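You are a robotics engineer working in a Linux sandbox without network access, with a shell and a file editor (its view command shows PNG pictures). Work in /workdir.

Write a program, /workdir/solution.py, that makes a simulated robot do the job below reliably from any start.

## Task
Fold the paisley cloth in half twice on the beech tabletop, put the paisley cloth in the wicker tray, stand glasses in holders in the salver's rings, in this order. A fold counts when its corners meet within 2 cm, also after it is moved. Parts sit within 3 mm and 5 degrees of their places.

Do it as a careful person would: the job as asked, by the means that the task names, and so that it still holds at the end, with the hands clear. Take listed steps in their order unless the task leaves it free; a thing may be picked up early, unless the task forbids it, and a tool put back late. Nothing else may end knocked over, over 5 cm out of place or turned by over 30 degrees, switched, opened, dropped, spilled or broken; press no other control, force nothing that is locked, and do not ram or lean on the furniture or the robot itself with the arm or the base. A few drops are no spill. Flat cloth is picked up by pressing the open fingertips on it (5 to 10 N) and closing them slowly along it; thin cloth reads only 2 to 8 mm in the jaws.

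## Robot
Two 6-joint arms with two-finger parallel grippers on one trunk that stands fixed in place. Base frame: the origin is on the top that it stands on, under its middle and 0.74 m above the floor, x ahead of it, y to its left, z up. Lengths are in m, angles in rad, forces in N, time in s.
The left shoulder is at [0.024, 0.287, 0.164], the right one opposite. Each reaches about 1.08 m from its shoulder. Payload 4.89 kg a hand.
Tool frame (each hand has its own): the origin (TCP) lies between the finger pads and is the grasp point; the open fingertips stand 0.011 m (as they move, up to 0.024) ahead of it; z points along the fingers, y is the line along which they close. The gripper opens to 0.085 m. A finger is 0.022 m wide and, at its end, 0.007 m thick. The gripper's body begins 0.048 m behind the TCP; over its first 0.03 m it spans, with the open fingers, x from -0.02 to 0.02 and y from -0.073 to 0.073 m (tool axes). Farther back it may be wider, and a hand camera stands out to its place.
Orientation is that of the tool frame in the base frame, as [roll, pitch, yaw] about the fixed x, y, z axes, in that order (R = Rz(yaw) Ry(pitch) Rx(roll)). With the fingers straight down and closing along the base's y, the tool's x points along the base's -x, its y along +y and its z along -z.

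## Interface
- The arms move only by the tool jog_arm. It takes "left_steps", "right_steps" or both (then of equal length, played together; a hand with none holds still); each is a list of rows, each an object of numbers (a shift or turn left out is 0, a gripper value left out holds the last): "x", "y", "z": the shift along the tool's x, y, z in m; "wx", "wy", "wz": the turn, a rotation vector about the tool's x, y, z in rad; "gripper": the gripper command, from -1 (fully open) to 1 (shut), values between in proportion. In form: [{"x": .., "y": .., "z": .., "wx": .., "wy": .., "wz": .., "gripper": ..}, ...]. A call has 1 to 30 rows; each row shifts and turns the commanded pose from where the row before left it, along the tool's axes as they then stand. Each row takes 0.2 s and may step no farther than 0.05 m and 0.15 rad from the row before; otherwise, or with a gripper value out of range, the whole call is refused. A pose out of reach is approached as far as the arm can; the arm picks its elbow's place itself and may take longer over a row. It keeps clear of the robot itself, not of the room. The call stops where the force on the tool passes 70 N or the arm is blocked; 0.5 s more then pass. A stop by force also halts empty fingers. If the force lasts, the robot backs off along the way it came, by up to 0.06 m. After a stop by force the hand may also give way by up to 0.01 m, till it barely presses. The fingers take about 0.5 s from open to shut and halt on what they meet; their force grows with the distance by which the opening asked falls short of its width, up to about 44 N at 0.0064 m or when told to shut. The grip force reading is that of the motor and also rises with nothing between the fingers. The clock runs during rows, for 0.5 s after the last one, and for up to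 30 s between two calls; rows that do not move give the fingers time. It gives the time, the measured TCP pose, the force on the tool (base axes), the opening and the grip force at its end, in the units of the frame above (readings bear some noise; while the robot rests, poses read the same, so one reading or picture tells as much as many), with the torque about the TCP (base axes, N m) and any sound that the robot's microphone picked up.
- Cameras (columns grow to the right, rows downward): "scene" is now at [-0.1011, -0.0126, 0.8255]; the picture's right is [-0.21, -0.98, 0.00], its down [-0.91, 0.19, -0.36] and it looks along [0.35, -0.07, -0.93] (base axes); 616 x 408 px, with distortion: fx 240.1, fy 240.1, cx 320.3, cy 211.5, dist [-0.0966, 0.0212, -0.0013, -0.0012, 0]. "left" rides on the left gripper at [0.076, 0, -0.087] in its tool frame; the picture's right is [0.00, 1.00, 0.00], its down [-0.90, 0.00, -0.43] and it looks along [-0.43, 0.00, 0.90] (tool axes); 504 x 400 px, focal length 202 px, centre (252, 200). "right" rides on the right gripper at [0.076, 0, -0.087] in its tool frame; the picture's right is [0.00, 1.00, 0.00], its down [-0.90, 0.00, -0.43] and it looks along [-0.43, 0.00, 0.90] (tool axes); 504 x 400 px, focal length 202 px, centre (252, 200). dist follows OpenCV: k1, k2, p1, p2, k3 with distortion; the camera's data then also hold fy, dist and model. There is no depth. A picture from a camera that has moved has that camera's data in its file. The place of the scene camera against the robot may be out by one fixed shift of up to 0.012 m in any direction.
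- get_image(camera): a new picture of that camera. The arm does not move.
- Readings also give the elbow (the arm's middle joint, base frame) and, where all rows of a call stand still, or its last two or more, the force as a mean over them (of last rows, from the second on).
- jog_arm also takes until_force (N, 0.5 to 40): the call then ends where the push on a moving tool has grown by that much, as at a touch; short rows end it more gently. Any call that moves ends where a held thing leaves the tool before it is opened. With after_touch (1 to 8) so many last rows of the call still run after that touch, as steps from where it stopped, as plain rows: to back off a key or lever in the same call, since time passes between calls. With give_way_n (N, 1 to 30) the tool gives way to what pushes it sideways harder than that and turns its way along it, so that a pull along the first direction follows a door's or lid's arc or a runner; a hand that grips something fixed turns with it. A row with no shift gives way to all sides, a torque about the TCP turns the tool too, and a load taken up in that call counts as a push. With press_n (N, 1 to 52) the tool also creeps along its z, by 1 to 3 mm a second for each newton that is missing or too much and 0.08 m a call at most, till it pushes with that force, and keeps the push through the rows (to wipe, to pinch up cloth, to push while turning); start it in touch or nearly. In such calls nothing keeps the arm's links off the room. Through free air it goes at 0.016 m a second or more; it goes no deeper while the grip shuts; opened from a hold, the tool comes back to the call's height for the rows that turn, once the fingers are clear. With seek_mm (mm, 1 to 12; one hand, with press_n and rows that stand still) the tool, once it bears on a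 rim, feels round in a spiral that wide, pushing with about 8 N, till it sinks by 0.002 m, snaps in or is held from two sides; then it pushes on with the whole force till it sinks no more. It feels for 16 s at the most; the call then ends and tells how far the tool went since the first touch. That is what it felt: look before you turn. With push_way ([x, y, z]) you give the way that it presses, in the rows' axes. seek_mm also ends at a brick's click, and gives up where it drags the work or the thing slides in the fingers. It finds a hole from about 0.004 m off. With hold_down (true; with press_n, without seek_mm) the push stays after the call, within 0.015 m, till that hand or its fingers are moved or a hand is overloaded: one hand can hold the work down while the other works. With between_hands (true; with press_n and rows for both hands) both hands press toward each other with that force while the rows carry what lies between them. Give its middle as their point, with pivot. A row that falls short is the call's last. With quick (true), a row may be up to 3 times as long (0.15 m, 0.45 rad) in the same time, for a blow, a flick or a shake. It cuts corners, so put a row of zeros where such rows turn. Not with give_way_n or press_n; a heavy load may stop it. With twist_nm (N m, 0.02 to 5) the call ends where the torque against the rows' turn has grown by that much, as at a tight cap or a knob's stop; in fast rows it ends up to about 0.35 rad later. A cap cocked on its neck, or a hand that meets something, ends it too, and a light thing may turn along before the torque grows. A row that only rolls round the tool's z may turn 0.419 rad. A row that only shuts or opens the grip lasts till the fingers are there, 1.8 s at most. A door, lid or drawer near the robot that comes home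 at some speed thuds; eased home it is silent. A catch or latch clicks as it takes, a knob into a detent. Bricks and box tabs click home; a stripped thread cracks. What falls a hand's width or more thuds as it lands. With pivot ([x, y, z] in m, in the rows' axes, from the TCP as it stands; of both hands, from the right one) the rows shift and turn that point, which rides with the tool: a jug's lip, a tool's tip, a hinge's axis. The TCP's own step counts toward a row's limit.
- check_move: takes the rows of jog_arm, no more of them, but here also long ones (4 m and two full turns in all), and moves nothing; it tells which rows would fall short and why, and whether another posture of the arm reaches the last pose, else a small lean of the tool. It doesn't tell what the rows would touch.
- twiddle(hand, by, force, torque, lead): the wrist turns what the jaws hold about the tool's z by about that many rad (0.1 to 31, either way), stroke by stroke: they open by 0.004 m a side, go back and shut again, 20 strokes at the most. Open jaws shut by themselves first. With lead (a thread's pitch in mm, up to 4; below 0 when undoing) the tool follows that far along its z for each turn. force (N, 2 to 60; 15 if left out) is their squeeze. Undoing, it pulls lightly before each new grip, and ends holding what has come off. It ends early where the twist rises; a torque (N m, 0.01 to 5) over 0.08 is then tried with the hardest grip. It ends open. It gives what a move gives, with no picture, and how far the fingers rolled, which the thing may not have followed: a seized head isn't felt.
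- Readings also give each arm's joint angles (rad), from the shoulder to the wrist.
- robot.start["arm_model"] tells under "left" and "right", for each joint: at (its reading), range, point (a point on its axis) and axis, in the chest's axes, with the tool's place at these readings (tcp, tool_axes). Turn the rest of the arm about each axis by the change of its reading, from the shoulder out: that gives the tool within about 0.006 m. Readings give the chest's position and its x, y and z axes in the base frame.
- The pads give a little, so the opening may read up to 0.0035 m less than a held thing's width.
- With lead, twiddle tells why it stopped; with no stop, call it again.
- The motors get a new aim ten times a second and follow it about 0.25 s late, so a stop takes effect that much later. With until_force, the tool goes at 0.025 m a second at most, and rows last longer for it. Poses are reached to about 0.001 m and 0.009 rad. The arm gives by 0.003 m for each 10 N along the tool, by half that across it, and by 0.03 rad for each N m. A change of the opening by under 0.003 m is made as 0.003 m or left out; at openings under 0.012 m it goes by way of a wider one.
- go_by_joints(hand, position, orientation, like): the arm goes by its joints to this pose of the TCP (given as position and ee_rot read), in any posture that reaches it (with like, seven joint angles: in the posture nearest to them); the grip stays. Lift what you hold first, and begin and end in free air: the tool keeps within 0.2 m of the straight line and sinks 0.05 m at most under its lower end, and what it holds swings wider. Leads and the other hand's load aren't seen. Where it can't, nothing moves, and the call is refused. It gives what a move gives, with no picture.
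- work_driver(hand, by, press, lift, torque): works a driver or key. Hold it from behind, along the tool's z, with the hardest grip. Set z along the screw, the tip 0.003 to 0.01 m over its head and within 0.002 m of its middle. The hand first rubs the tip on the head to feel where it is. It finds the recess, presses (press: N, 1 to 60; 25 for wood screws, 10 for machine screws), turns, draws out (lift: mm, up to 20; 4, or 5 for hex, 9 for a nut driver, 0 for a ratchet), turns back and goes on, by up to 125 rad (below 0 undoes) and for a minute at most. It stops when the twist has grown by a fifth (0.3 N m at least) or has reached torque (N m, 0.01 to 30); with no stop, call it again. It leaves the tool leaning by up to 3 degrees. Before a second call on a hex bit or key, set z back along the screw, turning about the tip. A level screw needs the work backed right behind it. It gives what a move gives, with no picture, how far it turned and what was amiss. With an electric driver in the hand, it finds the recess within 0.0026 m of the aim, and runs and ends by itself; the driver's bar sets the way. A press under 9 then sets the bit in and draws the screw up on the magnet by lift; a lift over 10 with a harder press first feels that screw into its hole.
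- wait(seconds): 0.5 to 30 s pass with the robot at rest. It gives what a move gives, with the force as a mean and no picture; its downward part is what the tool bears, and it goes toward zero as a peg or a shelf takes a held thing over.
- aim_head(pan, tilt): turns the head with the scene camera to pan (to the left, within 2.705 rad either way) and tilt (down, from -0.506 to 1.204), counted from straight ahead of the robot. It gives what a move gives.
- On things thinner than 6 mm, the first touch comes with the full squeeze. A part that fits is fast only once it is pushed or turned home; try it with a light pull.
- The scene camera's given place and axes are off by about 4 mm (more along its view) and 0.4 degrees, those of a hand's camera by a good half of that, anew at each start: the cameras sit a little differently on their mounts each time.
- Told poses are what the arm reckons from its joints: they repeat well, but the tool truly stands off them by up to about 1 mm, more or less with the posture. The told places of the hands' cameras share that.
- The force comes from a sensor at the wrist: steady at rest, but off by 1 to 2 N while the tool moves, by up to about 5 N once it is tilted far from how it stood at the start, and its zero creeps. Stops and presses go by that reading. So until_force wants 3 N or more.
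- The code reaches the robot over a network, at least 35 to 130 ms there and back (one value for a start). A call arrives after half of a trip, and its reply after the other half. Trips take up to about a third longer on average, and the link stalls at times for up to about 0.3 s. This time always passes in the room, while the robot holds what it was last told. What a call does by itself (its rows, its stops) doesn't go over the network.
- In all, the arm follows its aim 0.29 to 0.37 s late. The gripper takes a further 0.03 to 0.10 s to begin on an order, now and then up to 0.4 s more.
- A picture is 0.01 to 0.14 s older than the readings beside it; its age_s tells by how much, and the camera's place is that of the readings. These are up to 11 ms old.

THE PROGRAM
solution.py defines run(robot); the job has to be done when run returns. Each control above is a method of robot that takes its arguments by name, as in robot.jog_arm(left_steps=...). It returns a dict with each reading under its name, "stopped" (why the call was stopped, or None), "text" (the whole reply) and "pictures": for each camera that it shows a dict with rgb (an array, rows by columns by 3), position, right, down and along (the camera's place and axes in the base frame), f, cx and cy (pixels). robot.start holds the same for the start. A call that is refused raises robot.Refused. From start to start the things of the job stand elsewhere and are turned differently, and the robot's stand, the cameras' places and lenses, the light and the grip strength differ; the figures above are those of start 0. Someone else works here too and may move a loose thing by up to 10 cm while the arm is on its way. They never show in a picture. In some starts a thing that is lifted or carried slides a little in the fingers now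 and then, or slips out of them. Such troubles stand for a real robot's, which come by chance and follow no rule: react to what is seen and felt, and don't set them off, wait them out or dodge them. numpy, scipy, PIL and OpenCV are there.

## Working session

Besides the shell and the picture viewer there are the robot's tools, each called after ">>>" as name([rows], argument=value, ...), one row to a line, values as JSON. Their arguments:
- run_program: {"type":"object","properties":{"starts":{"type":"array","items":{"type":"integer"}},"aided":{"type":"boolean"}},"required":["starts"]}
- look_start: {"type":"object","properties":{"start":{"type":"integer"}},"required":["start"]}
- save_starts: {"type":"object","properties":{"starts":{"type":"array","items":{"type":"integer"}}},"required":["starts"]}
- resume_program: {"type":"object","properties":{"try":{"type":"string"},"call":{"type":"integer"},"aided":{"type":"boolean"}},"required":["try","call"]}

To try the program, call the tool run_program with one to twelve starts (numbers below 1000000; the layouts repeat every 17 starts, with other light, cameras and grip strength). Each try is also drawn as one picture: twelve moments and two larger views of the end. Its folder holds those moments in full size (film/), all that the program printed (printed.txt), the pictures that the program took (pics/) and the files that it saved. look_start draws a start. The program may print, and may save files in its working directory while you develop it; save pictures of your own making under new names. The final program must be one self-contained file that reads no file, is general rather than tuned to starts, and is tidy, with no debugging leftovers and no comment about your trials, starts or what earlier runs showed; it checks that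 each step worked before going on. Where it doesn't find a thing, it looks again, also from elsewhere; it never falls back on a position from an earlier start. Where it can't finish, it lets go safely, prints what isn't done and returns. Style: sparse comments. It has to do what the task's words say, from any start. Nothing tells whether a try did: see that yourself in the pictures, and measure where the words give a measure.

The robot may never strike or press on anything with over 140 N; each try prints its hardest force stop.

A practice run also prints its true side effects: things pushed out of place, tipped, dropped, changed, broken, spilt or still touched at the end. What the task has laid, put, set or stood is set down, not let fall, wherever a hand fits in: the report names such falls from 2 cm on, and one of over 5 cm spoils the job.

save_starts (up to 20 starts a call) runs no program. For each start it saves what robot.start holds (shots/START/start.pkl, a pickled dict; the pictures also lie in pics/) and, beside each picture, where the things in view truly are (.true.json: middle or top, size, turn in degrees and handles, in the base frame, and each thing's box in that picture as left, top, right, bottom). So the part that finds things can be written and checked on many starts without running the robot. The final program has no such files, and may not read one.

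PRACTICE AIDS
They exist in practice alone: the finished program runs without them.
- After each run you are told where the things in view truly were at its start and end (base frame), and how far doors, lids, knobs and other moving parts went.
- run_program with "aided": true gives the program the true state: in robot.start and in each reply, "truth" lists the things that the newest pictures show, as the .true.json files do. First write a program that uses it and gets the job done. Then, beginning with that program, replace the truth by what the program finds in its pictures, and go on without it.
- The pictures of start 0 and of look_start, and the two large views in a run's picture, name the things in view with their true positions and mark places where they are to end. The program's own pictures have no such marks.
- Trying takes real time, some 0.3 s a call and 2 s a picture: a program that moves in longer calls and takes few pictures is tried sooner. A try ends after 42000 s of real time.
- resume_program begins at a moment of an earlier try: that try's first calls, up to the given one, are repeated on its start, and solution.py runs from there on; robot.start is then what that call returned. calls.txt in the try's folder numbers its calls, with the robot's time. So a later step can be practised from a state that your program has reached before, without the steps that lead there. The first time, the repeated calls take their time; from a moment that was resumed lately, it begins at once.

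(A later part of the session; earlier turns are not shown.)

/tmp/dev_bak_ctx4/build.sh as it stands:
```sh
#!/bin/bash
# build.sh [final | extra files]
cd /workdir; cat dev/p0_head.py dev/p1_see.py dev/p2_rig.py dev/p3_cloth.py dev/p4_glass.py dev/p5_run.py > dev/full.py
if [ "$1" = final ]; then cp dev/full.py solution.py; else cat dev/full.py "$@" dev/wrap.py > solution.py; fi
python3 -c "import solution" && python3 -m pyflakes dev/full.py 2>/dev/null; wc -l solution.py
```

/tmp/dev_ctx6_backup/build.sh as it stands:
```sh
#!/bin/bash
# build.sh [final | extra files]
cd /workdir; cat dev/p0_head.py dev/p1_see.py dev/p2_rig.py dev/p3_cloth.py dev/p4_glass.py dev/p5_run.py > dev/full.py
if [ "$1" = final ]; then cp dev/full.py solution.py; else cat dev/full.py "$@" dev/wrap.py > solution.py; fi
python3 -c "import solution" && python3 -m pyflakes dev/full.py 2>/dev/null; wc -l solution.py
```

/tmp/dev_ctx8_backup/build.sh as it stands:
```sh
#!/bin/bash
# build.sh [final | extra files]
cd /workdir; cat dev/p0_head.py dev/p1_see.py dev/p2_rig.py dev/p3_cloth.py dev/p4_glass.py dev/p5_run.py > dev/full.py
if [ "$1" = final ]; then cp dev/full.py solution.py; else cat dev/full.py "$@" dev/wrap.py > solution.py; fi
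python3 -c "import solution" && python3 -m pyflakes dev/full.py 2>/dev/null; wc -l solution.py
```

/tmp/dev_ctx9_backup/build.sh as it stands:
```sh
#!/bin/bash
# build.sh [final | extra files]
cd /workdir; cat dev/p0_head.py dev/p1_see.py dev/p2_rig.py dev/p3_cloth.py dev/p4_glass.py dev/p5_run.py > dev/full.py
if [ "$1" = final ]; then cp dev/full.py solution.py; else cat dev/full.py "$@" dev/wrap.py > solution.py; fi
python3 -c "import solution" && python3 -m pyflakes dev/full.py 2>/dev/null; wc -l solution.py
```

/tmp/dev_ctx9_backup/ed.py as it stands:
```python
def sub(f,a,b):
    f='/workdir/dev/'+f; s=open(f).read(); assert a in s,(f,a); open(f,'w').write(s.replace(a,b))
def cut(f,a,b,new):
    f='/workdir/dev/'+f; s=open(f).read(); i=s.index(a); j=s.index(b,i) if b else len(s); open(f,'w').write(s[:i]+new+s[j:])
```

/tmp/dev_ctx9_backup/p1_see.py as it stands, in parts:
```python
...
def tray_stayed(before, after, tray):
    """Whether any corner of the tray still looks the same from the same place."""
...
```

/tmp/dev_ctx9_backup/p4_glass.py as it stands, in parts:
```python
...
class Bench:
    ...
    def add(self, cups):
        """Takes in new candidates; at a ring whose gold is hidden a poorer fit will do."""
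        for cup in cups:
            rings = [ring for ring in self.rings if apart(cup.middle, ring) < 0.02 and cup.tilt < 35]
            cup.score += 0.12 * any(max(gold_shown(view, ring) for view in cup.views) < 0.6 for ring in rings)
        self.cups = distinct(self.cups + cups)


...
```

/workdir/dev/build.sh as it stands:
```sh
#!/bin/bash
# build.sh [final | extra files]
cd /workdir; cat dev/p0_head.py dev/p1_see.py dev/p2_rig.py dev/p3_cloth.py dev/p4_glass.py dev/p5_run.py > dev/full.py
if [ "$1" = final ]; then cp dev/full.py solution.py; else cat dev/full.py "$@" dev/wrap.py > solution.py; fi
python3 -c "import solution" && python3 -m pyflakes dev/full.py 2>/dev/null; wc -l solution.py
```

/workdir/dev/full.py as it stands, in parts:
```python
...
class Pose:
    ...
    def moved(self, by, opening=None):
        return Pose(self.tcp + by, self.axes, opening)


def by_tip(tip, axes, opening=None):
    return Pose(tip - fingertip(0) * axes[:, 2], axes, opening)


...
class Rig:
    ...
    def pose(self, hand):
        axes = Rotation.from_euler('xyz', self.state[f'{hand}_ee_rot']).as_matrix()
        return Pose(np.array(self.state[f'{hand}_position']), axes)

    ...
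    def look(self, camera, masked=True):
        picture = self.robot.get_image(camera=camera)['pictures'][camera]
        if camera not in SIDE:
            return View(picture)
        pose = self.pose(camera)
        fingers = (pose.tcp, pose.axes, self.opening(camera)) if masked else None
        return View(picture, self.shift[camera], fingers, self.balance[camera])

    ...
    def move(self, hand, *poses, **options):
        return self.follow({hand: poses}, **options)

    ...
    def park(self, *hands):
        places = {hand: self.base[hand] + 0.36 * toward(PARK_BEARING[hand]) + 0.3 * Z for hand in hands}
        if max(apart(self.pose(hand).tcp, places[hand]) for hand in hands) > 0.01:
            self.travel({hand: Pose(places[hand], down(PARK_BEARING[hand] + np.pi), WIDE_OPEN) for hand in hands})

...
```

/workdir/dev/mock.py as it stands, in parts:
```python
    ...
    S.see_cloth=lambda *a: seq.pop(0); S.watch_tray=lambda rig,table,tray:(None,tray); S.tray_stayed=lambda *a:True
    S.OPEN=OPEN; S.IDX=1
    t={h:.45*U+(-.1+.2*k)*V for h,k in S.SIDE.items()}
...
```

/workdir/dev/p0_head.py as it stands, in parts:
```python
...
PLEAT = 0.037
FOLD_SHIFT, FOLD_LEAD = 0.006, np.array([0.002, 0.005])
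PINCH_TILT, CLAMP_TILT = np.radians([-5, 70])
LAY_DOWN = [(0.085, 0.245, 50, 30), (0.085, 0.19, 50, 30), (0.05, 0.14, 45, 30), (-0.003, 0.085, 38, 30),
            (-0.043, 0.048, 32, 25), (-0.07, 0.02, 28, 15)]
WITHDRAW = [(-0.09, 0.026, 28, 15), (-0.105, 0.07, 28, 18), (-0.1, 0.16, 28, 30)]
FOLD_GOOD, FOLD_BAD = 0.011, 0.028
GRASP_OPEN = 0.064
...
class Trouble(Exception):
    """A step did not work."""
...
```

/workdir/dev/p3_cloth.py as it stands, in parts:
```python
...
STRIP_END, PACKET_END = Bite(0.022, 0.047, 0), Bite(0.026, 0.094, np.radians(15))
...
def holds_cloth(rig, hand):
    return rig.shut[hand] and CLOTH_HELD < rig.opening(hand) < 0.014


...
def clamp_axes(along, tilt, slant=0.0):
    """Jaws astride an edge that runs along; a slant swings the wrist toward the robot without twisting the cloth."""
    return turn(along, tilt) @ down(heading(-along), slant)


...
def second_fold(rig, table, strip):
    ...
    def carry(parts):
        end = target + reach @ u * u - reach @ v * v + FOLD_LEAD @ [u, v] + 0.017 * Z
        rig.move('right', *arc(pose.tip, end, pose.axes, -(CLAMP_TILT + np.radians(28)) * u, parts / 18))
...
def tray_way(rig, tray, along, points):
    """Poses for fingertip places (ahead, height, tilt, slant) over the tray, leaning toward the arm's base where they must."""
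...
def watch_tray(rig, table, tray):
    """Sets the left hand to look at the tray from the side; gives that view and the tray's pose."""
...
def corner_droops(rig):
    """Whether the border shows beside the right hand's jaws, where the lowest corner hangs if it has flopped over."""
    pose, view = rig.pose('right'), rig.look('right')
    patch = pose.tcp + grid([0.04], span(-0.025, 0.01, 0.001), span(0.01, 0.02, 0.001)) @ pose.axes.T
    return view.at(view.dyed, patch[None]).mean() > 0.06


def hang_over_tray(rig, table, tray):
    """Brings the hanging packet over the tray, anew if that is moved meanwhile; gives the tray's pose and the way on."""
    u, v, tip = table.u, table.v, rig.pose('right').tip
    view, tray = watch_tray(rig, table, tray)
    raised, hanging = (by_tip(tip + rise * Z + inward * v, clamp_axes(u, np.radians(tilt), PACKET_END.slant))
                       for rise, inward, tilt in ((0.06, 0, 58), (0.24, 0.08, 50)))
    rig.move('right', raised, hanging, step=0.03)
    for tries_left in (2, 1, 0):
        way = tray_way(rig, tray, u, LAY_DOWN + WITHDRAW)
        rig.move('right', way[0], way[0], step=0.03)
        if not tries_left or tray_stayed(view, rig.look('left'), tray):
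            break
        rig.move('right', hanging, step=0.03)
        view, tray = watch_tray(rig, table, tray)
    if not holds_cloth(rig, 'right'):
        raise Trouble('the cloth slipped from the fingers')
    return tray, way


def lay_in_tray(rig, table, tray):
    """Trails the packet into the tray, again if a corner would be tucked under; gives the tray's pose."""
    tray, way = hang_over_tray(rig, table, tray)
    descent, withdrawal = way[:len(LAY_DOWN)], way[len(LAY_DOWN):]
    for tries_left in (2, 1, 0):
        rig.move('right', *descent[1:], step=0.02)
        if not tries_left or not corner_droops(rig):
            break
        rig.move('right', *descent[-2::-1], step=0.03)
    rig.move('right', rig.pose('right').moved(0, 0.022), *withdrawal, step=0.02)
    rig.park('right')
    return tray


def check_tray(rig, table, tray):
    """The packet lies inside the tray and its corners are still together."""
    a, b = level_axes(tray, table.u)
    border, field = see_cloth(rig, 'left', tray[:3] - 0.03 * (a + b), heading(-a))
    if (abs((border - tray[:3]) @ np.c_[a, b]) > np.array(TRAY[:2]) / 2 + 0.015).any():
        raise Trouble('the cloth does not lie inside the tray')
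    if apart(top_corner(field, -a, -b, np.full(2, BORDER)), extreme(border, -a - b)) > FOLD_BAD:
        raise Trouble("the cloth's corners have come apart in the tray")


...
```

```bash
cd /workdir/dev; python3 - <<'E'
from ed import *
sub('p0_head.py',"FOLD_SHIFT, FOLD_LEAD = 0.006, np.array([0.002, 0.005])","FOLD_SHIFT, FOLD_LEAD = 0.0095, 0.008")
sub('p0_head.py',"FOLD_GOOD, FOLD_BAD","STEADIER = (0, 0, 10, 4)\nFOLD_GOOD, FOLD_BAD")
sub('p3_cloth.py',"end = target + reach @ u * u - reach @ v * v + FOLD_LEAD @ [u, v] + 0.017 * Z","end = target + reach @ u * u + (FOLD_LEAD - reach @ v) * v + 0.017 * Z")
cut('p3_cloth.py',"def hang_over_tray(","def check_tray",'''def hang_over_tray(rig, table, tray):
    """Brings the hanging packet over the tray, anew if that is moved meanwhile; gives the tray's pose."""
    u, v, tip = table.u, table.v, rig.pose('right').tip
    view, tray = watch_tray(rig, table, tray)
    raised, hanging = (by_tip(tip + rise * Z + inward * v, clamp_axes(u, np.radians(tilt), PACKET_END.slant))
                       for rise, inward, tilt in ((0.06, 0, 58), (0.24, 0.08, 50)))
    rig.move('right', raised, hanging, step=0.03)
    for tries_left in (2, 1, 0):
        above, = tray_way(rig, tray, u, LAY_DOWN[:1])
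        rig.move('right', above, above, step=0.03)
        if not tries_left or tray_stayed(view, rig.look('left'), tray):
            return tray
        rig.move('right', hanging, step=0.03)
        view, tray = watch_tray(rig, table, tray)


def lay_in_tray(rig, table, tray):
    """Trails the packet into the tray, a second time if a corner would be tucked under; gives the tray's pose."""
    tray = hang_over_tray(rig, table, tray)
    if not holds_cloth(rig, 'right'):
        raise Trouble('the cloth slipped from the fingers')
    *descent, low = tray_way(rig, tray, table.u, LAY_DOWN)
    rig.move('right', *descent[1:], low, step=0.02)
    if corner_droops(rig):
        steadier = tray_way(rig, tray, table.u, np.add(LAY_DOWN[:-1], STEADIER))
        rig.move('right', *descent[::-1], *steadier, low, step=0.02)
    rig.move('right', rig.pose('right').moved(0, 0.022), *tray_way(rig, tray, table.u, WITHDRAW), step=0.02)
    rig.park('right')
    return tray


''')
E
./build.sh; sed -i 's/S.OPEN=OPEN; S.IDX=1/S.OPEN=OPEN; S.IDX=1; S.corner_droops=lambda rig,f=S.corner_droops: f(rig) or True/' mock.py; python3 mock.py | tail -2; sed -n '400,520p' p1_see.py; cat p4_glass.py
```

```text
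1728 solution.py
 [ 0.2588  0.9077 -0.3304]]
39 553

def gold_shown(view, ring):
    """The share of a ring's gold wall that a view shows."""
    plate, *wall = (view.at(view.sheen['glass'], ring + circle(radius, 24)[None] + 0.009 * Z) for radius in (0.016, 0.024, 0.026, 0.028))
    return (np.max(wall, 0) > np.median(plate) + 0.4).mean()


def camera_shift(views, middle):
    """The camera's offset on its mount that makes several views of a flat pattern agree."""
    plan = ground(middle, 0.1, 0.004, 0.001)
    plan = plan[cv2.erode(np.min([view.at(view.clear, plan) for view in views], 0), np.ones((7, 7))) > 0.99]

    def score(shifts):
        seen = np.array([view.at(view.grey, plan - (shifts @ view.axes)[:, None]) for view in views])
        return (unit(seen - seen.mean(-1, keepdims=True)).mean(0) ** 2).sum(-1)
    return refine(score, np.zeros(3), [0.003] * 3)


def table_edge(views, start, outward):
    """A point of the strongest straight edge beyond start, its outward normal and its contrast."""
    def score(lines):
        normal = toward(heading(outward) + lines[:, 1:])
        points = start + lines[:, :1, None] * normal + span(0, 0.17, 0.01)[:, None] * np.cross(Z, normal)
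        contrast = 0
        for gap in (0.001, 0.003):
            sides, steps = [points + k * normal for k in (-gap, gap)], []
            for view in views:
                inside, outside = (np.log(view.at(view.rgb, side) + 25) for side in sides)
                bare = np.min([view.at(view.clear, side) - view.at(view.dyed, side) for side in sides], 0)
                steps.append((bare * np.tanh(np.linalg.norm(inside - outside, axis=-1))).mean(1))
            contrast = contrast + np.min(steps, 0) / 2
        return contrast
    lines = grid(span(0.1, 0.12, 0.002), span(0, 0.35, 0.0125))
    (offset, angle), contrast = refine(score, lines[np.argmax(score(lines))], [0.001, 0.01], 6)
    normal = toward(heading(outward) + angle)
    return start + offset * normal, normal, contrast


def tray_stayed(before, after, tray):
    """Whether any corner of the tray still looks the same from the same place."""
    corners = tray[:3] + grid([-1, 1], [-1, 1], [0]) * TRAY / 2 @ turn(Z, tray[3]).T
    likeness = []
    for plan in (ground(corner, 0.018, 0.002, TRAY[2]) for corner in corners):
        one, other = (view.at(view.grey, plan).ravel() for view in (before, after))
        likeness.append(unit(one - one.mean()) @ unit(other - other.mean()) * before.at(before.clear, plan).min())
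    return max(likeness) > 0.94


def dyed_plan(view, middle, reach):
    plan = ground(middle, reach, 0.001, 0.003)
    dyed = cv2.morphologyEx(np.uint8(view.at(view.dyed, plan) > 0.5), cv2.MORPH_CLOSE, np.ones((3, 3)))
    return plan, cv2.morphologyEx(dyed, cv2.MORPH_OPEN, np.ones((3, 3)))


def border_corner(view, guess, direction):
    """Follows a corner of the cloth's border that the fingers may partly hide."""
    plan, dyed = dyed_plan(view, guess, 0.04)
    if not dyed.any():
        return guess
    labels = cv2.connectedComponents(dyed)[1]
    nearest = np.argmin(apart(plan, guess - 0.008 * unit(direction)) + (dyed == 0))
    return flat(extreme(plan[labels == labels.flat[nearest]], direction))


def cloth_print(view, middle, reach):
    """Points of the cloth's starred border, and of the cream field of its top layer."""
    plan, dyed = dyed_plan(view, middle, reach)
    contours, tree = cv2.findContours(dyed, cv2.RETR_CCOMP, cv2.CHAIN_APPROX_NONE)
    stars = [parent for contour, (*_, parent) in zip(contours, tree[0] if contours else [])
             if parent >= 0 and 60 < cv2.contourArea(contour) < 350]
    bands = [contours[k] for k in set(stars) if stars.count(k) > 1]
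    if not bands:
        raise Trouble('the cloth is not where it was')
    border = np.concatenate(bands)
    inside = cv2.fillConvexPoly(np.zeros_like(dyed), cv2.convexHull(border), 1) & (1 - dyed)
    inside = cv2.morphologyEx(inside & (view.at(view.clear, plan) > 0.99), cv2.MORPH_OPEN, np.ones((3, 3)))
    _, labels, stats, _ = cv2.connectedComponentsWithStats(inside, connectivity=4)
    field = plan[labels == 1 + np.argmax(stats[1:, cv2.CC_STAT_AREA])]
    return flat(plan[border[:, 0, 1], border[:, 0, 0]]), flat(field)


# ---------------------------------------------------------------- the glasses

@dataclass
class Seat:
    """Where a cup's foot is to rest, which way the cup is to point, and how high the wall round that place is."""
    kind: str
    foot: np.ndarray
    axis: np.ndarray
    wall: float = 0.0
    row: np.ndarray = None


@dataclass
class Bench:
    """What the last survey showed."""
    salver: np.ndarray
    cups: list
    views: list

    @property
    def rings(self):
        return self.salver[:3] + RING_PITCH * np.outer([-1, 0, 1], toward(self.salver[3]))

    def at(self, point):
        return next((cup for cup in self.cups if apart(cup.middle, point) < 0.02 and cup.tilt < 35), None)

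    def ring_of(self, cup):
        return next((ring for ring in self.rings if self.at(ring) is cup), None)

    def without(self, cup):
        return [other for other in self.cups if other is not cup]

    def askew(self, cup):
        """Whether a cup is at a ring without sitting in it."""
        ring = self.ring_of(cup)
        return ring is not None and (apart(cup.top, ring) > ASKEW[cup.kind] or cup.kind == 'holder' and cup.tilt > 7)

    def around(self, cup):
        """What is in the way when a cup is moved; a glass in a ring hides its holder."""
        ring = self.ring_of(cup)
        hides = ring is not None and cup.kind == 'glass'
        return self.without(cup) + ([Cup('holder', ring + (RING_FLOOR + HEIGHT['holder']) * Z, Z, 0, [])] if hides else [])

    def loose(self, kind):
        return [cup for cup in self.cups if cup.kind == kind and self.ring_of(cup) is None]

    def lacks(self, kind, least=CUP_SEEN):
        """Whether fewer cups of a kind are accounted for than there are rings."""
        seen = [cup for cup in self.cups if cup.kind == kind and cup.score > least]
        hidden = [cup for cup in map(self.at, self.rings) if cup and cup.kind != kind and kind == 'holder']
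        return len(seen + hidden) < RINGS

    def add(self, cups):
        """Takes in new candidates; at a ring whose gold is hidden a poorer fit will do."""
        for cup in cups:
            rings = [ring for ring in self.rings if apart(cup.middle, ring) < 0.02 and cup.tilt < 35]
            cup.score += 0.12 * any(max(gold_shown(view, ring) for view in cup.views) < 0.6 for ring in rings)
        self.cups = distinct(self.cups + cups)


def two_views(rig, spot, height):
    bearing = heading(spot - rig.base['left'])
    return [rig.look_down('left', spot, height + more, bearing + roll, 0.045) for roll, more in ((3.7, 0), (2.2, 0.03))]


def study(rig, bench, cup):
    """Replaces a doubtful or lying cup by what it turns out to be from near by."""
    with suppress(Trouble):
        views = cup.views + two_views(rig, cup.middle, 0.22)
        ring, bench.cups = bench.ring_of(cup), bench.without(cup)
        bench.add([fit_any_way(views, cup.kind, cup.top, cup.axis)] + ([] if ring is None else ring_cups(views, ring)))
        for lying in (False, True):
            bench.add(find_cups(views, cup.kind, cup.middle, 0.05, lying, 3))


def survey(rig, salver, middle):
    """Finds the salver and all cups, looking further afield while some are missing."""
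    rig.park('right')
    views = two_views(rig, middle, 0.3)
    pose = THE_SALVER.near(views, salver)
    bench = Bench(locate(rig, 'left', THE_SALVER, salver) if pose is None else pose, [], views)
    for spot in [middle, bench.salver[:3], *(middle + 0.22 * toward(np.radians([45, 205, 105, -15, 155])))]:
        try:
            views = views if spot is middle else two_views(rig, spot, 0.3)
        except Trouble:
            continue
        for ring in bench.rings:
            bench.add(ring_cups(views, ring))
        for kind, lying in (('glass', False), ('holder', False), ('glass', True), ('holder', True)):
            if bench.lacks(kind, CUP_SURE if kind == 'glass' or not lying else CUP_SEEN):
                bench.add(find_cups(views, kind, spot, 0.21, lying))
        for cup in [cup for cup in bench.cups if cup.views is views and (cup.score < CUP_SURE or cup.tilt > 45 or bench.askew(cup))]:
            study(rig, bench, cup)
        if not any(map(bench.lacks, HEIGHT)):
            break
    for cup in bench.cups:
        cup.handle = find_handle(cup) if cup.kind == 'holder' else None
    return bench


def free_spots(rig, bench, cup, cloth):
    """Bare level places for a cup within easy reach of the left hand, the best first."""
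    plan = ground(cup.middle, 0.36, 0.003, 0.004)
    rough, colours = [], []
    for view in bench.views:
        colours.append(cv2.GaussianBlur(np.log(view.at(view.rgb, plan) + 25), None, 1.0))
        slope = cv2.morphologyEx(colours[-1], cv2.MORPH_GRADIENT, np.ones((3, 3))).max(2) + 1 - view.at(view.clear, plan)
        rough.append(cv2.dilate(slope, cv2.getStructuringElement(cv2.MORPH_ELLIPSE, (17, 17))))
    cost = np.min(rough, 0) + 0.5 * apart(plan, cup.middle) + 0.3 * (colours[0].mean(2) < np.median(colours[0]) - 0.5)
    keep_off = [(other.middle, 0.08) for other in bench.without(cup)] + [(ring, 0.09) for ring in bench.rings]
    keep_off += [(np.zeros(3), 0.13), (rig.base['right'], 0.19)]
    cost[((plan - bench.salver[:3]) @ unit(flat(-bench.salver[:3])) < 0.03) | (plan[..., 0] < 0.02)] = 9
    if cloth is not None:
        u, v = level_axes(cloth, cloth[:3], 2)
        cost[(abs((plan - cloth[:3]) @ np.c_[u, v]) < np.array(CLOTH) / 2 + 0.075).all(-1)] = 9
        keep_off += [(corner, 0.11) for corner in near_corners(cloth).values()]
    for point, distance in keep_off:
        cost[apart(plan, point) < distance] = 9
    return [flat(spot) for spot in peaks(plan.reshape(-1, 3), -cost.ravel(), 3, 0.06)]


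def hand_balls(opening):
    """Balls (x, y, z, radius) that cover the gripper, in the tool's frame."""
    pad = opening / 2 + 0.0035
    half = [(x, pad, z, 0.004) for x in (-0.008, 0, 0.008) for z in (fingertip(opening) - 0.003, 0.003, -0.012)]
    half += [(0, pad + 0.009, -0.024, 0.01), (0, (pad + 0.07) / 2, -0.042, 0.012)]
    half += [(x, y, -0.06, 0.012) for x in (-0.008, 0.008) for y in (0.01, 0.035, 0.061)]
    back = [(0, 0, -0.12, 0.045), (0, 0, -0.17, 0.045), (0.045, 0, -0.09, 0.018), (*CAMERA, 0.018)]
    return np.r_[half, np.multiply(half, [1, -1, 1, 1]), back]


def cup_balls(cup):
    rim = circle(RIM - 0.004, 12) @ swing(Z, cup.axis).T
    points = [cup.top - depth * cup.axis + rim for depth in np.linspace(0.004, HEIGHT[cup.kind] - 0.004, 5)]
    points = np.concatenate(points + ([] if cup.handle is None else [handle_line(cup, cup.handle)]))
    return np.c_[points, np.full(len(points), 0.004)]


def clearance(balls, poses, cups, floor, handles=()):
    """The least gap between balls that ride on the tool and the cups or the floor, for each pose."""
    points = np.array([pose.tcp + balls[:, :3] @ pose.axes.T for pose in poses])
    gaps = [points[..., 2] - floor]
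    for cup in cups:
        along = (points - cup.middle) @ cup.axis
        wide = np.linalg.norm(points - cup.middle - along[..., None] * cup.axis, axis=-1) - RIM
        high = abs(along) - HEIGHT[cup.kind] / 2
        gaps.append(np.hypot(np.maximum(wide, 0), np.maximum(high, 0)) + np.minimum(np.maximum(wide, high), 0))
    for cup in [*cups, *handles]:
        if cup.handle is not None:
            gaps.append(np.linalg.norm(points[:, :, None] - handle_line(cup, cup.handle), axis=-1).min(-1) - 0.003)
    return (np.min(gaps, 0) - balls[:, 3]).min(1)


def carried(cup, before, after):
    """The cup after the hand that holds it has gone from one pose to another."""
    spin = after.axes @ before.axes.T
    return replace(cup, top=after.tcp + spin @ (cup.top - before.tcp), axis=spin @ cup.axis,
                   handle=None if cup.handle is None else spin @ cup.handle)


def seated(cup, pose, seat):
    """The hand's pose that sets the cup it holds on the seat."""
    spin = swing(cup.axis, seat.axis)
    return Pose(seat.foot + spin @ (pose.tcp - cup.foot), spin @ pose.axes)


def awkwardness(rig, poses, others, floor, handles):
    """A cost for each pose of the open hand: crowded, leaning far, or turned badly where the right arm's base is near."""
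    gap = np.min([clearance(hand_balls(GRASP_OPEN), [pose.moved(k * Z) for pose in poses], others, floor, handles)
                  for k in (0, 0.015, 0.03)], 0)
    off_base = flat(poses[0].tcp) - rig.base['right']
    cramped = np.interp(np.linalg.norm(off_base), [0.12, 0.19], [1, 0])
    x, y, z = np.transpose([pose.axes for pose in poses], (2, 1, 0))
    cost = 150 * np.maximum(0.008 - gap, 0) + 3 * abs(y[2])
    cost += (0.25 + 3 * cramped) * abs(np.arccos(np.clip(-z[2], -1, 1)) - np.radians(15 + 8 * cramped))
    cost += 4 * cramped * abs(wrap(heading(x) - heading(off_base) + 0.15))
    return np.where(gap > -0.001, cost, np.inf)


def plan_grasp(rig, hand, cup, seat, others, known):
    """The hand's poses for taking a cup and for seating it: clear of its neighbours and within reach."""
    lying, stands = cup.tilt > 45, seat.axis[2] > 0.5
    leans = [0, 12, 22, 32] if not lying else [42, 52, 62, -55, -65] if stands else [65, 90, 115, -65, -90, -115]
    yaws = np.radians(np.arange(0, 360, 5))
    grips = np.array([down(yaw, lean) for lean, yaw in grid(np.radians(leans), yaws)])
    depth = 0.0125 if not lying else 0.025 if cup.kind == 'glass' else 0.017
    frames = [swing(Z, axis) @ turn(Z, heading(axis)) for axis in (cup.axis, seat.axis)]
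    picks, puts = ([Pose(top - frame @ (depth * Z + 0.008 * grip[:, 2]), frame @ grip) for grip in grips]
                   for top, frame in zip((cup.top, seat.foot + HEIGHT[cup.kind] * seat.axis), frames))
    floor = cup_balls(cup)[:, 2].min() - (0.012 if lying else 0.004)
    pick_cost = awkwardness(rig, picks, others, floor, [cup])
    put_cost = awkwardness(rig, puts, others, 0.011 if stands else -0.008, [])
    turned = wrap(yaws - yaws[:, None])
    pair_cost = 0.15 * abs(wrap(turned - heading(cup.axis))) * (not lying)
    if cup.handle is not None and seat.row is not None:
        askew = abs(toward(heading(cup.handle @ frames[0]) + turned) @ seat.row)
        pair_cost = pair_cost + np.where(askew < 0.8, askew, np.inf)

    def way(pose):
        return rig.route(hand, pose.moved(0.06 * Z, GRASP_OPEN)) + [pose]

    def within_reach(pose):
        key = hand, pose.tcp.tobytes(), pose.axes.tobytes()
        if key not in known:
            known[key] = rig.reaches({hand: way(pose) + [Pose(pose.tcp, pose.axes @ turn(Z, spare)) for spare in (0.07, -0.07)]})
        return known[key]

    def likeness(k):
        return np.exp(((grips * grips[k]).sum((1, 2)) - 3) / 0.3 ** 2)
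    for _ in range(60):
        cost = pick_cost.reshape(len(leans), -1, 1) + put_cost.reshape(len(leans), 1, -1) + pair_cost
        if np.isinf(cost.min()):
            break
        lean, i, j = np.unravel_index(np.argmin(cost), cost.shape)
        p, q = lean * len(yaws) + i, lean * len(yaws) + j
        if not within_reach(picks[p]):
            pick_cost += 0.5 * likeness(p)
            pick_cost[p] = np.inf
        elif not within_reach(puts[q]):
            put_cost += 0.4 * likeness(q)
            put_cost[q] = np.inf
        else:
            carry = carry_way(rig, hand, cup, picks[p], puts[q], seat, others) + [puts[q]]
            swept = np.concatenate([cup_balls(carried(cup, picks[p], pose))[:, :3] for pose in carry[1:]])
            if min(apart(swept, rig.base['right']).min() - BASE_RADIUS, apart(swept, 0).min() - POST_RADIUS) < 0.008:
                pair_cost[abs(wrap(turned - turned[i, j])) < 0.15] += 0.5
            elif rig.reaches({hand: way(picks[p]) + carry}):
                return picks[p], puts[q]
            else:
                pick_cost += 0.2 * likeness(p)
                put_cost += 0.2 * likeness(q)
    return None


def carry_way(rig, hand, cup, pick, put, seat, others):
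    """The lowest way from the pick to just above the seat on which nothing is brushed."""
    balls = cup_balls(cup)
    balls = np.r_[hand_balls(2 * RIM), np.c_[(balls[:, :3] - pick.tcp) @ pick.axes, balls[:, 3]]]
    hover = put.moved((seat.wall + 0.014) * Z)
    for height in hover.tcp[2] + np.arange(0, 0.13, 0.01):
        dense = rig.route(hand, hover, height, pick, 24)[:-1]
        if dense[0].tcp[2] > pick.tcp[2] + 0.012 and clearance(balls, dense, others, 0.011).min() > 0.008:
            break
    return dense[::2] + [hover]


def look_again(view, cup):
    """Sharpens a cup's place from a near view, and sees that it is still there."""
    near = fit_cup([view], cup.kind, cup.top, cup.axis)
    if near.score < CUP_SEEN - 0.1 or apart(near.top, cup.top) > 0.007:
        raise Trouble(f'the {cup.kind} is no longer where it was')
    return replace(cup, top=fit_cup([view, view, *cup.views], cup.kind, cup.top, cup.axis).top)


def check_seat(rig, bench, seat, yaw):
    """The seat as it is seen from right above."""
    if seat.kind == 'table':
        return seat
    view = rig.look_down('left', seat.foot, 0.23, yaw, 0.02)
    if seat.kind == 'holder':
        return replace(seat, foot=flat(look_again(view, bench.at(seat.foot)).top) + seat.foot[2] * Z)
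    pose = THE_SALVER.near([view], bench.salver)
    if pose is None or apart(pose[:3], bench.salver[:3]) > 0.007:
        raise Trouble('the salver is no longer where it was')
    rings = replace(bench, salver=THE_SALVER.fit([view, view, *bench.views], bench.salver, 0.001)[0]).rings
    return replace(seat, foot=rings[np.argmin(apart(rings, seat.foot))] + RING_FLOOR * Z)


def take(rig, hand, cup, pick):
    """Comes down on a cup, looking at it on the way, and grips it; gives the cup as last seen."""
    rig.travel({hand: pick.moved(0.09 * Z, GRASP_OPEN)})
    for height in (0.09, 0.045):
        rig.move(hand, pick.moved(height * Z))
        near = look_again(rig.look(hand), cup)
        pick, cup = pick.moved(near.top - cup.top), near
    if rig.move(hand, pick.moved(0.04 * Z), pick, step=0.01, until_force=6) and rig.pose(hand).tcp[2] > pick.tcp[2] + 0.005:
        raise Trouble('the fingers met something on their way down')
    rig.grip([hand], [0.052, 0, 0])
    if not 0.036 < rig.opening(hand) < 0.051:
        raise Trouble('the fingers did not close on a cup')
    return cup


def lower_into(rig, hand, cup, seat):
    """Lowers the held cup until it rests, and tries a little to each side where it lands on the wall."""
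    pose = rig.pose(hand)
    seen = fit_held(rig.look(hand, masked=False), cup, pose)
    slid = np.linalg.norm(seen.foot - cup.foot) > 0.005 and seen.score > CUP_SEEN
    first, second = (seated(guess, pose, seat) for guess in ((seen, cup) if slid else (cup, seen)))
    ahead = unit(flat(first.axes[:, 0]))
    tries = [first, second] + [first.moved(0.004 * step) for step in (ahead, -ahead, np.cross(Z, ahead), np.cross(ahead, Z))]

    def sink(put):
        rig.move(hand, put.moved((seat.wall + 0.012) * Z), step=0.02)
        if not rig.move(hand, put.moved(-0.009 * Z), step=0.004, until_force=4):
            raise Trouble(f'the {cup.kind} met nothing where its seat was')
        return rig.pose(hand).tcp[2] - put.tcp[2]
    short = []
    for put in tries:
        short.append(sink(put))
        if not seat.wall or short[-1] < 0.45 * seat.wall:
            return
        lift(rig, [hand], 0.01)
    if min(short) > 0.015:
        raise Trouble(f'the {cup.kind} would not go into its seat')
    sink(tries[np.argmin(short)])


def means(rig, bench, cup, goal, cloth):
    """Hands and seats for a move: its goal, else a free spot, else one where a lying cup can be got at better."""
    if goal:
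        yield 'left', goal
    spots = free_spots(rig, bench, cup, cloth)
    for hand in SIDE:
        yield from ((hand, Seat('table', spot, Z)) for spot in spots)
        if cup.tilt > 45 and cloth is None:
            for axis in toward(heading(spots[0] - rig.base['left']) + np.radians([70, -70])):
                yield hand, Seat('table', spots[0] + RIM * Z - HEIGHT[cup.kind] / 2 * axis, axis)


def transfer(rig, bench, cup, goal, cloth):
    """Moves a cup by the first means that will do; tells whether it went to its goal."""
    others, known = bench.around(cup), {}
    for hand, seat in means(rig, bench, cup, goal, cloth):
        rig.park('right' if hand == 'left' else 'left')
        plan = plan_grasp(rig, hand, cup, seat, others, known)
        if plan:
            break
    else:
        raise Trouble(f'no way was found to move the {cup.kind}')
    pick, put = plan
    aim = check_seat(rig, bench, seat, heading(put.axes[:, 0]))
    cup = take(rig, hand, cup, pick)
    pick = rig.pose(hand)
    way = carry_way(rig, hand, cup, pick, put.moved(aim.foot - seat.foot), aim, others)
    try:
        rig.move(hand, *way, step=0.03)
        lower_into(rig, hand, carried(cup, pick, rig.pose(hand)), aim)
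    except Trouble:
        if rig.opening(hand) > 0.03:
            reached = np.argmin([apart(pose.tcp, rig.pose(hand).tcp) for pose in way])
            rig.move(hand, *way[:max(reached, 1)][::-1], pick.moved(0.012 * Z), step=0.03)
        raise
    pose = rig.pose(hand)
    rig.move(hand, pose.moved(0, 0.054), pose.moved(0, 0.062), pose, pose.moved(0.07 * Z), step=0.02)
    return seat is goal


def next_move(rig, bench, failures):
    """The cup to move next and its goal, if it can go there at once; None when every ring has its glass."""
    rings = sorted(bench.rings, key=lambda ring: apart(ring, rig.base['right']))
    moves = {'holder': [], 'glass': []}
    for ring in rings:
        cup = bench.at(ring)
        into_ring = Seat('ring', ring + RING_FLOOR * Z, Z, RING_WALL, toward(bench.salver[3]))
        if cup and bench.askew(cup):
            moves['holder'].append((cup, into_ring if cup.kind == 'holder' else None))
        elif not cup or cup.kind == 'holder':
            kind = 'glass' if cup else 'holder'
            goal = Seat('holder', flat(cup.top) + (RING_FLOOR + HOLDER_FLOOR) * Z, Z, HEIGHT['holder'] - HOLDER_FLOOR) if cup else into_ring
            loose = sorted(bench.loose(kind), key=lambda c: 0.05 * (c.tilt > 10) - apart(c.middle, rig.base['right']))
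            moves[kind] += [(other, goal if other.tilt < 45 else None) for other in loose] or [None]
    moves = moves['holder'] + moves['glass']
    if moves and not any(moves):
        raise Trouble('a glass or a holder was not found')
    moves = [move for move in moves if move]
    return moves[failures // 2 % len(moves)] if moves else None


def work_middle(bench):
    points = np.array([cup.middle for cup in bench.cups] + list(bench.rings))
    (x, y), _ = cv2.minEnclosingCircle(np.float32(points[:, :2]))
    return np.array([x, y, 0])


def persist(rig, bench, choose, cloth=None):
    """Makes the chosen move and surveys in turn, until there is none."""
    failures = 0
    for _ in range(22):
        try:
            move = choose(bench, failures)
            if not move:
                return bench
            failures = 0 if transfer(rig, bench, *move, cloth) else failures
        except Trouble as trouble:
            failures += 1
            if failures > 6:
                raise
            print(f'Trying again: {trouble}.')
            for hand in SIDE:
                rig.let_go(hand)
        bench = survey(rig, bench.salver, work_middle(bench))
    raise Trouble('the cups could not all be put in place')


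def clear_cloth(rig, bench, cloth):
    """Stands any cup that lies on or against the cloth out of its way."""
    u, v = level_axes(cloth, cloth[:3], 2)

    def choose(bench, _):
        for cup in bench.cups:
            if (abs((cup_balls(cup)[:, :3] - cloth[:3]) @ np.c_[u, v]) < np.array(CLOTH) / 2 + 0.01).all(1).any():
                return cup, None
        return None
    return persist(rig, bench, choose, cloth)
```

```bash
cd /workdir; dev/build.sh final; ls runs/026_start306 runs/026_start306/film | head -40; ls runs/026_start306/pics | tail -4; grep -nE "open\(|pickle|truth|print\(" solution.py; awk 'length>132' solution.py | wc -l; cp solution.py /tmp/final_v1.py
```

```text
1667 solution.py
runs/026_start306:
calls.txt
film
film.png
log.pkl
pics
printed.txt
solution.py

runs/026_start306/film:
00_0s.png
01_22s.png
02_45s.png
03_79s.png
04_115s.png
05_152s.png
06_195s.png
07_248s.png
08_309s.png
09_448s.png
10_565s.png
11_678s.png
398_left.json
398_left.png
402_left.json
402_left.png
588:def cloth_print(view, middle, reach):
893:            return cloth_print(rig.look_down(hand, spot, height, yaw + swerve, 0.03), spot, 0.17)
973:                border, field = cloth_print(rig.look(hand), corners[hand], 0.16)
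1127:        field = cloth_print(rig.look('right'), target - 0.025 * (u + v), 0.07)[1]
1621:            print(f'Trying again: {trouble}.')
1665:        print(f'Stopped: {trouble}. Not done: {"; ".join(steps) or "nothing"}.')
4
```

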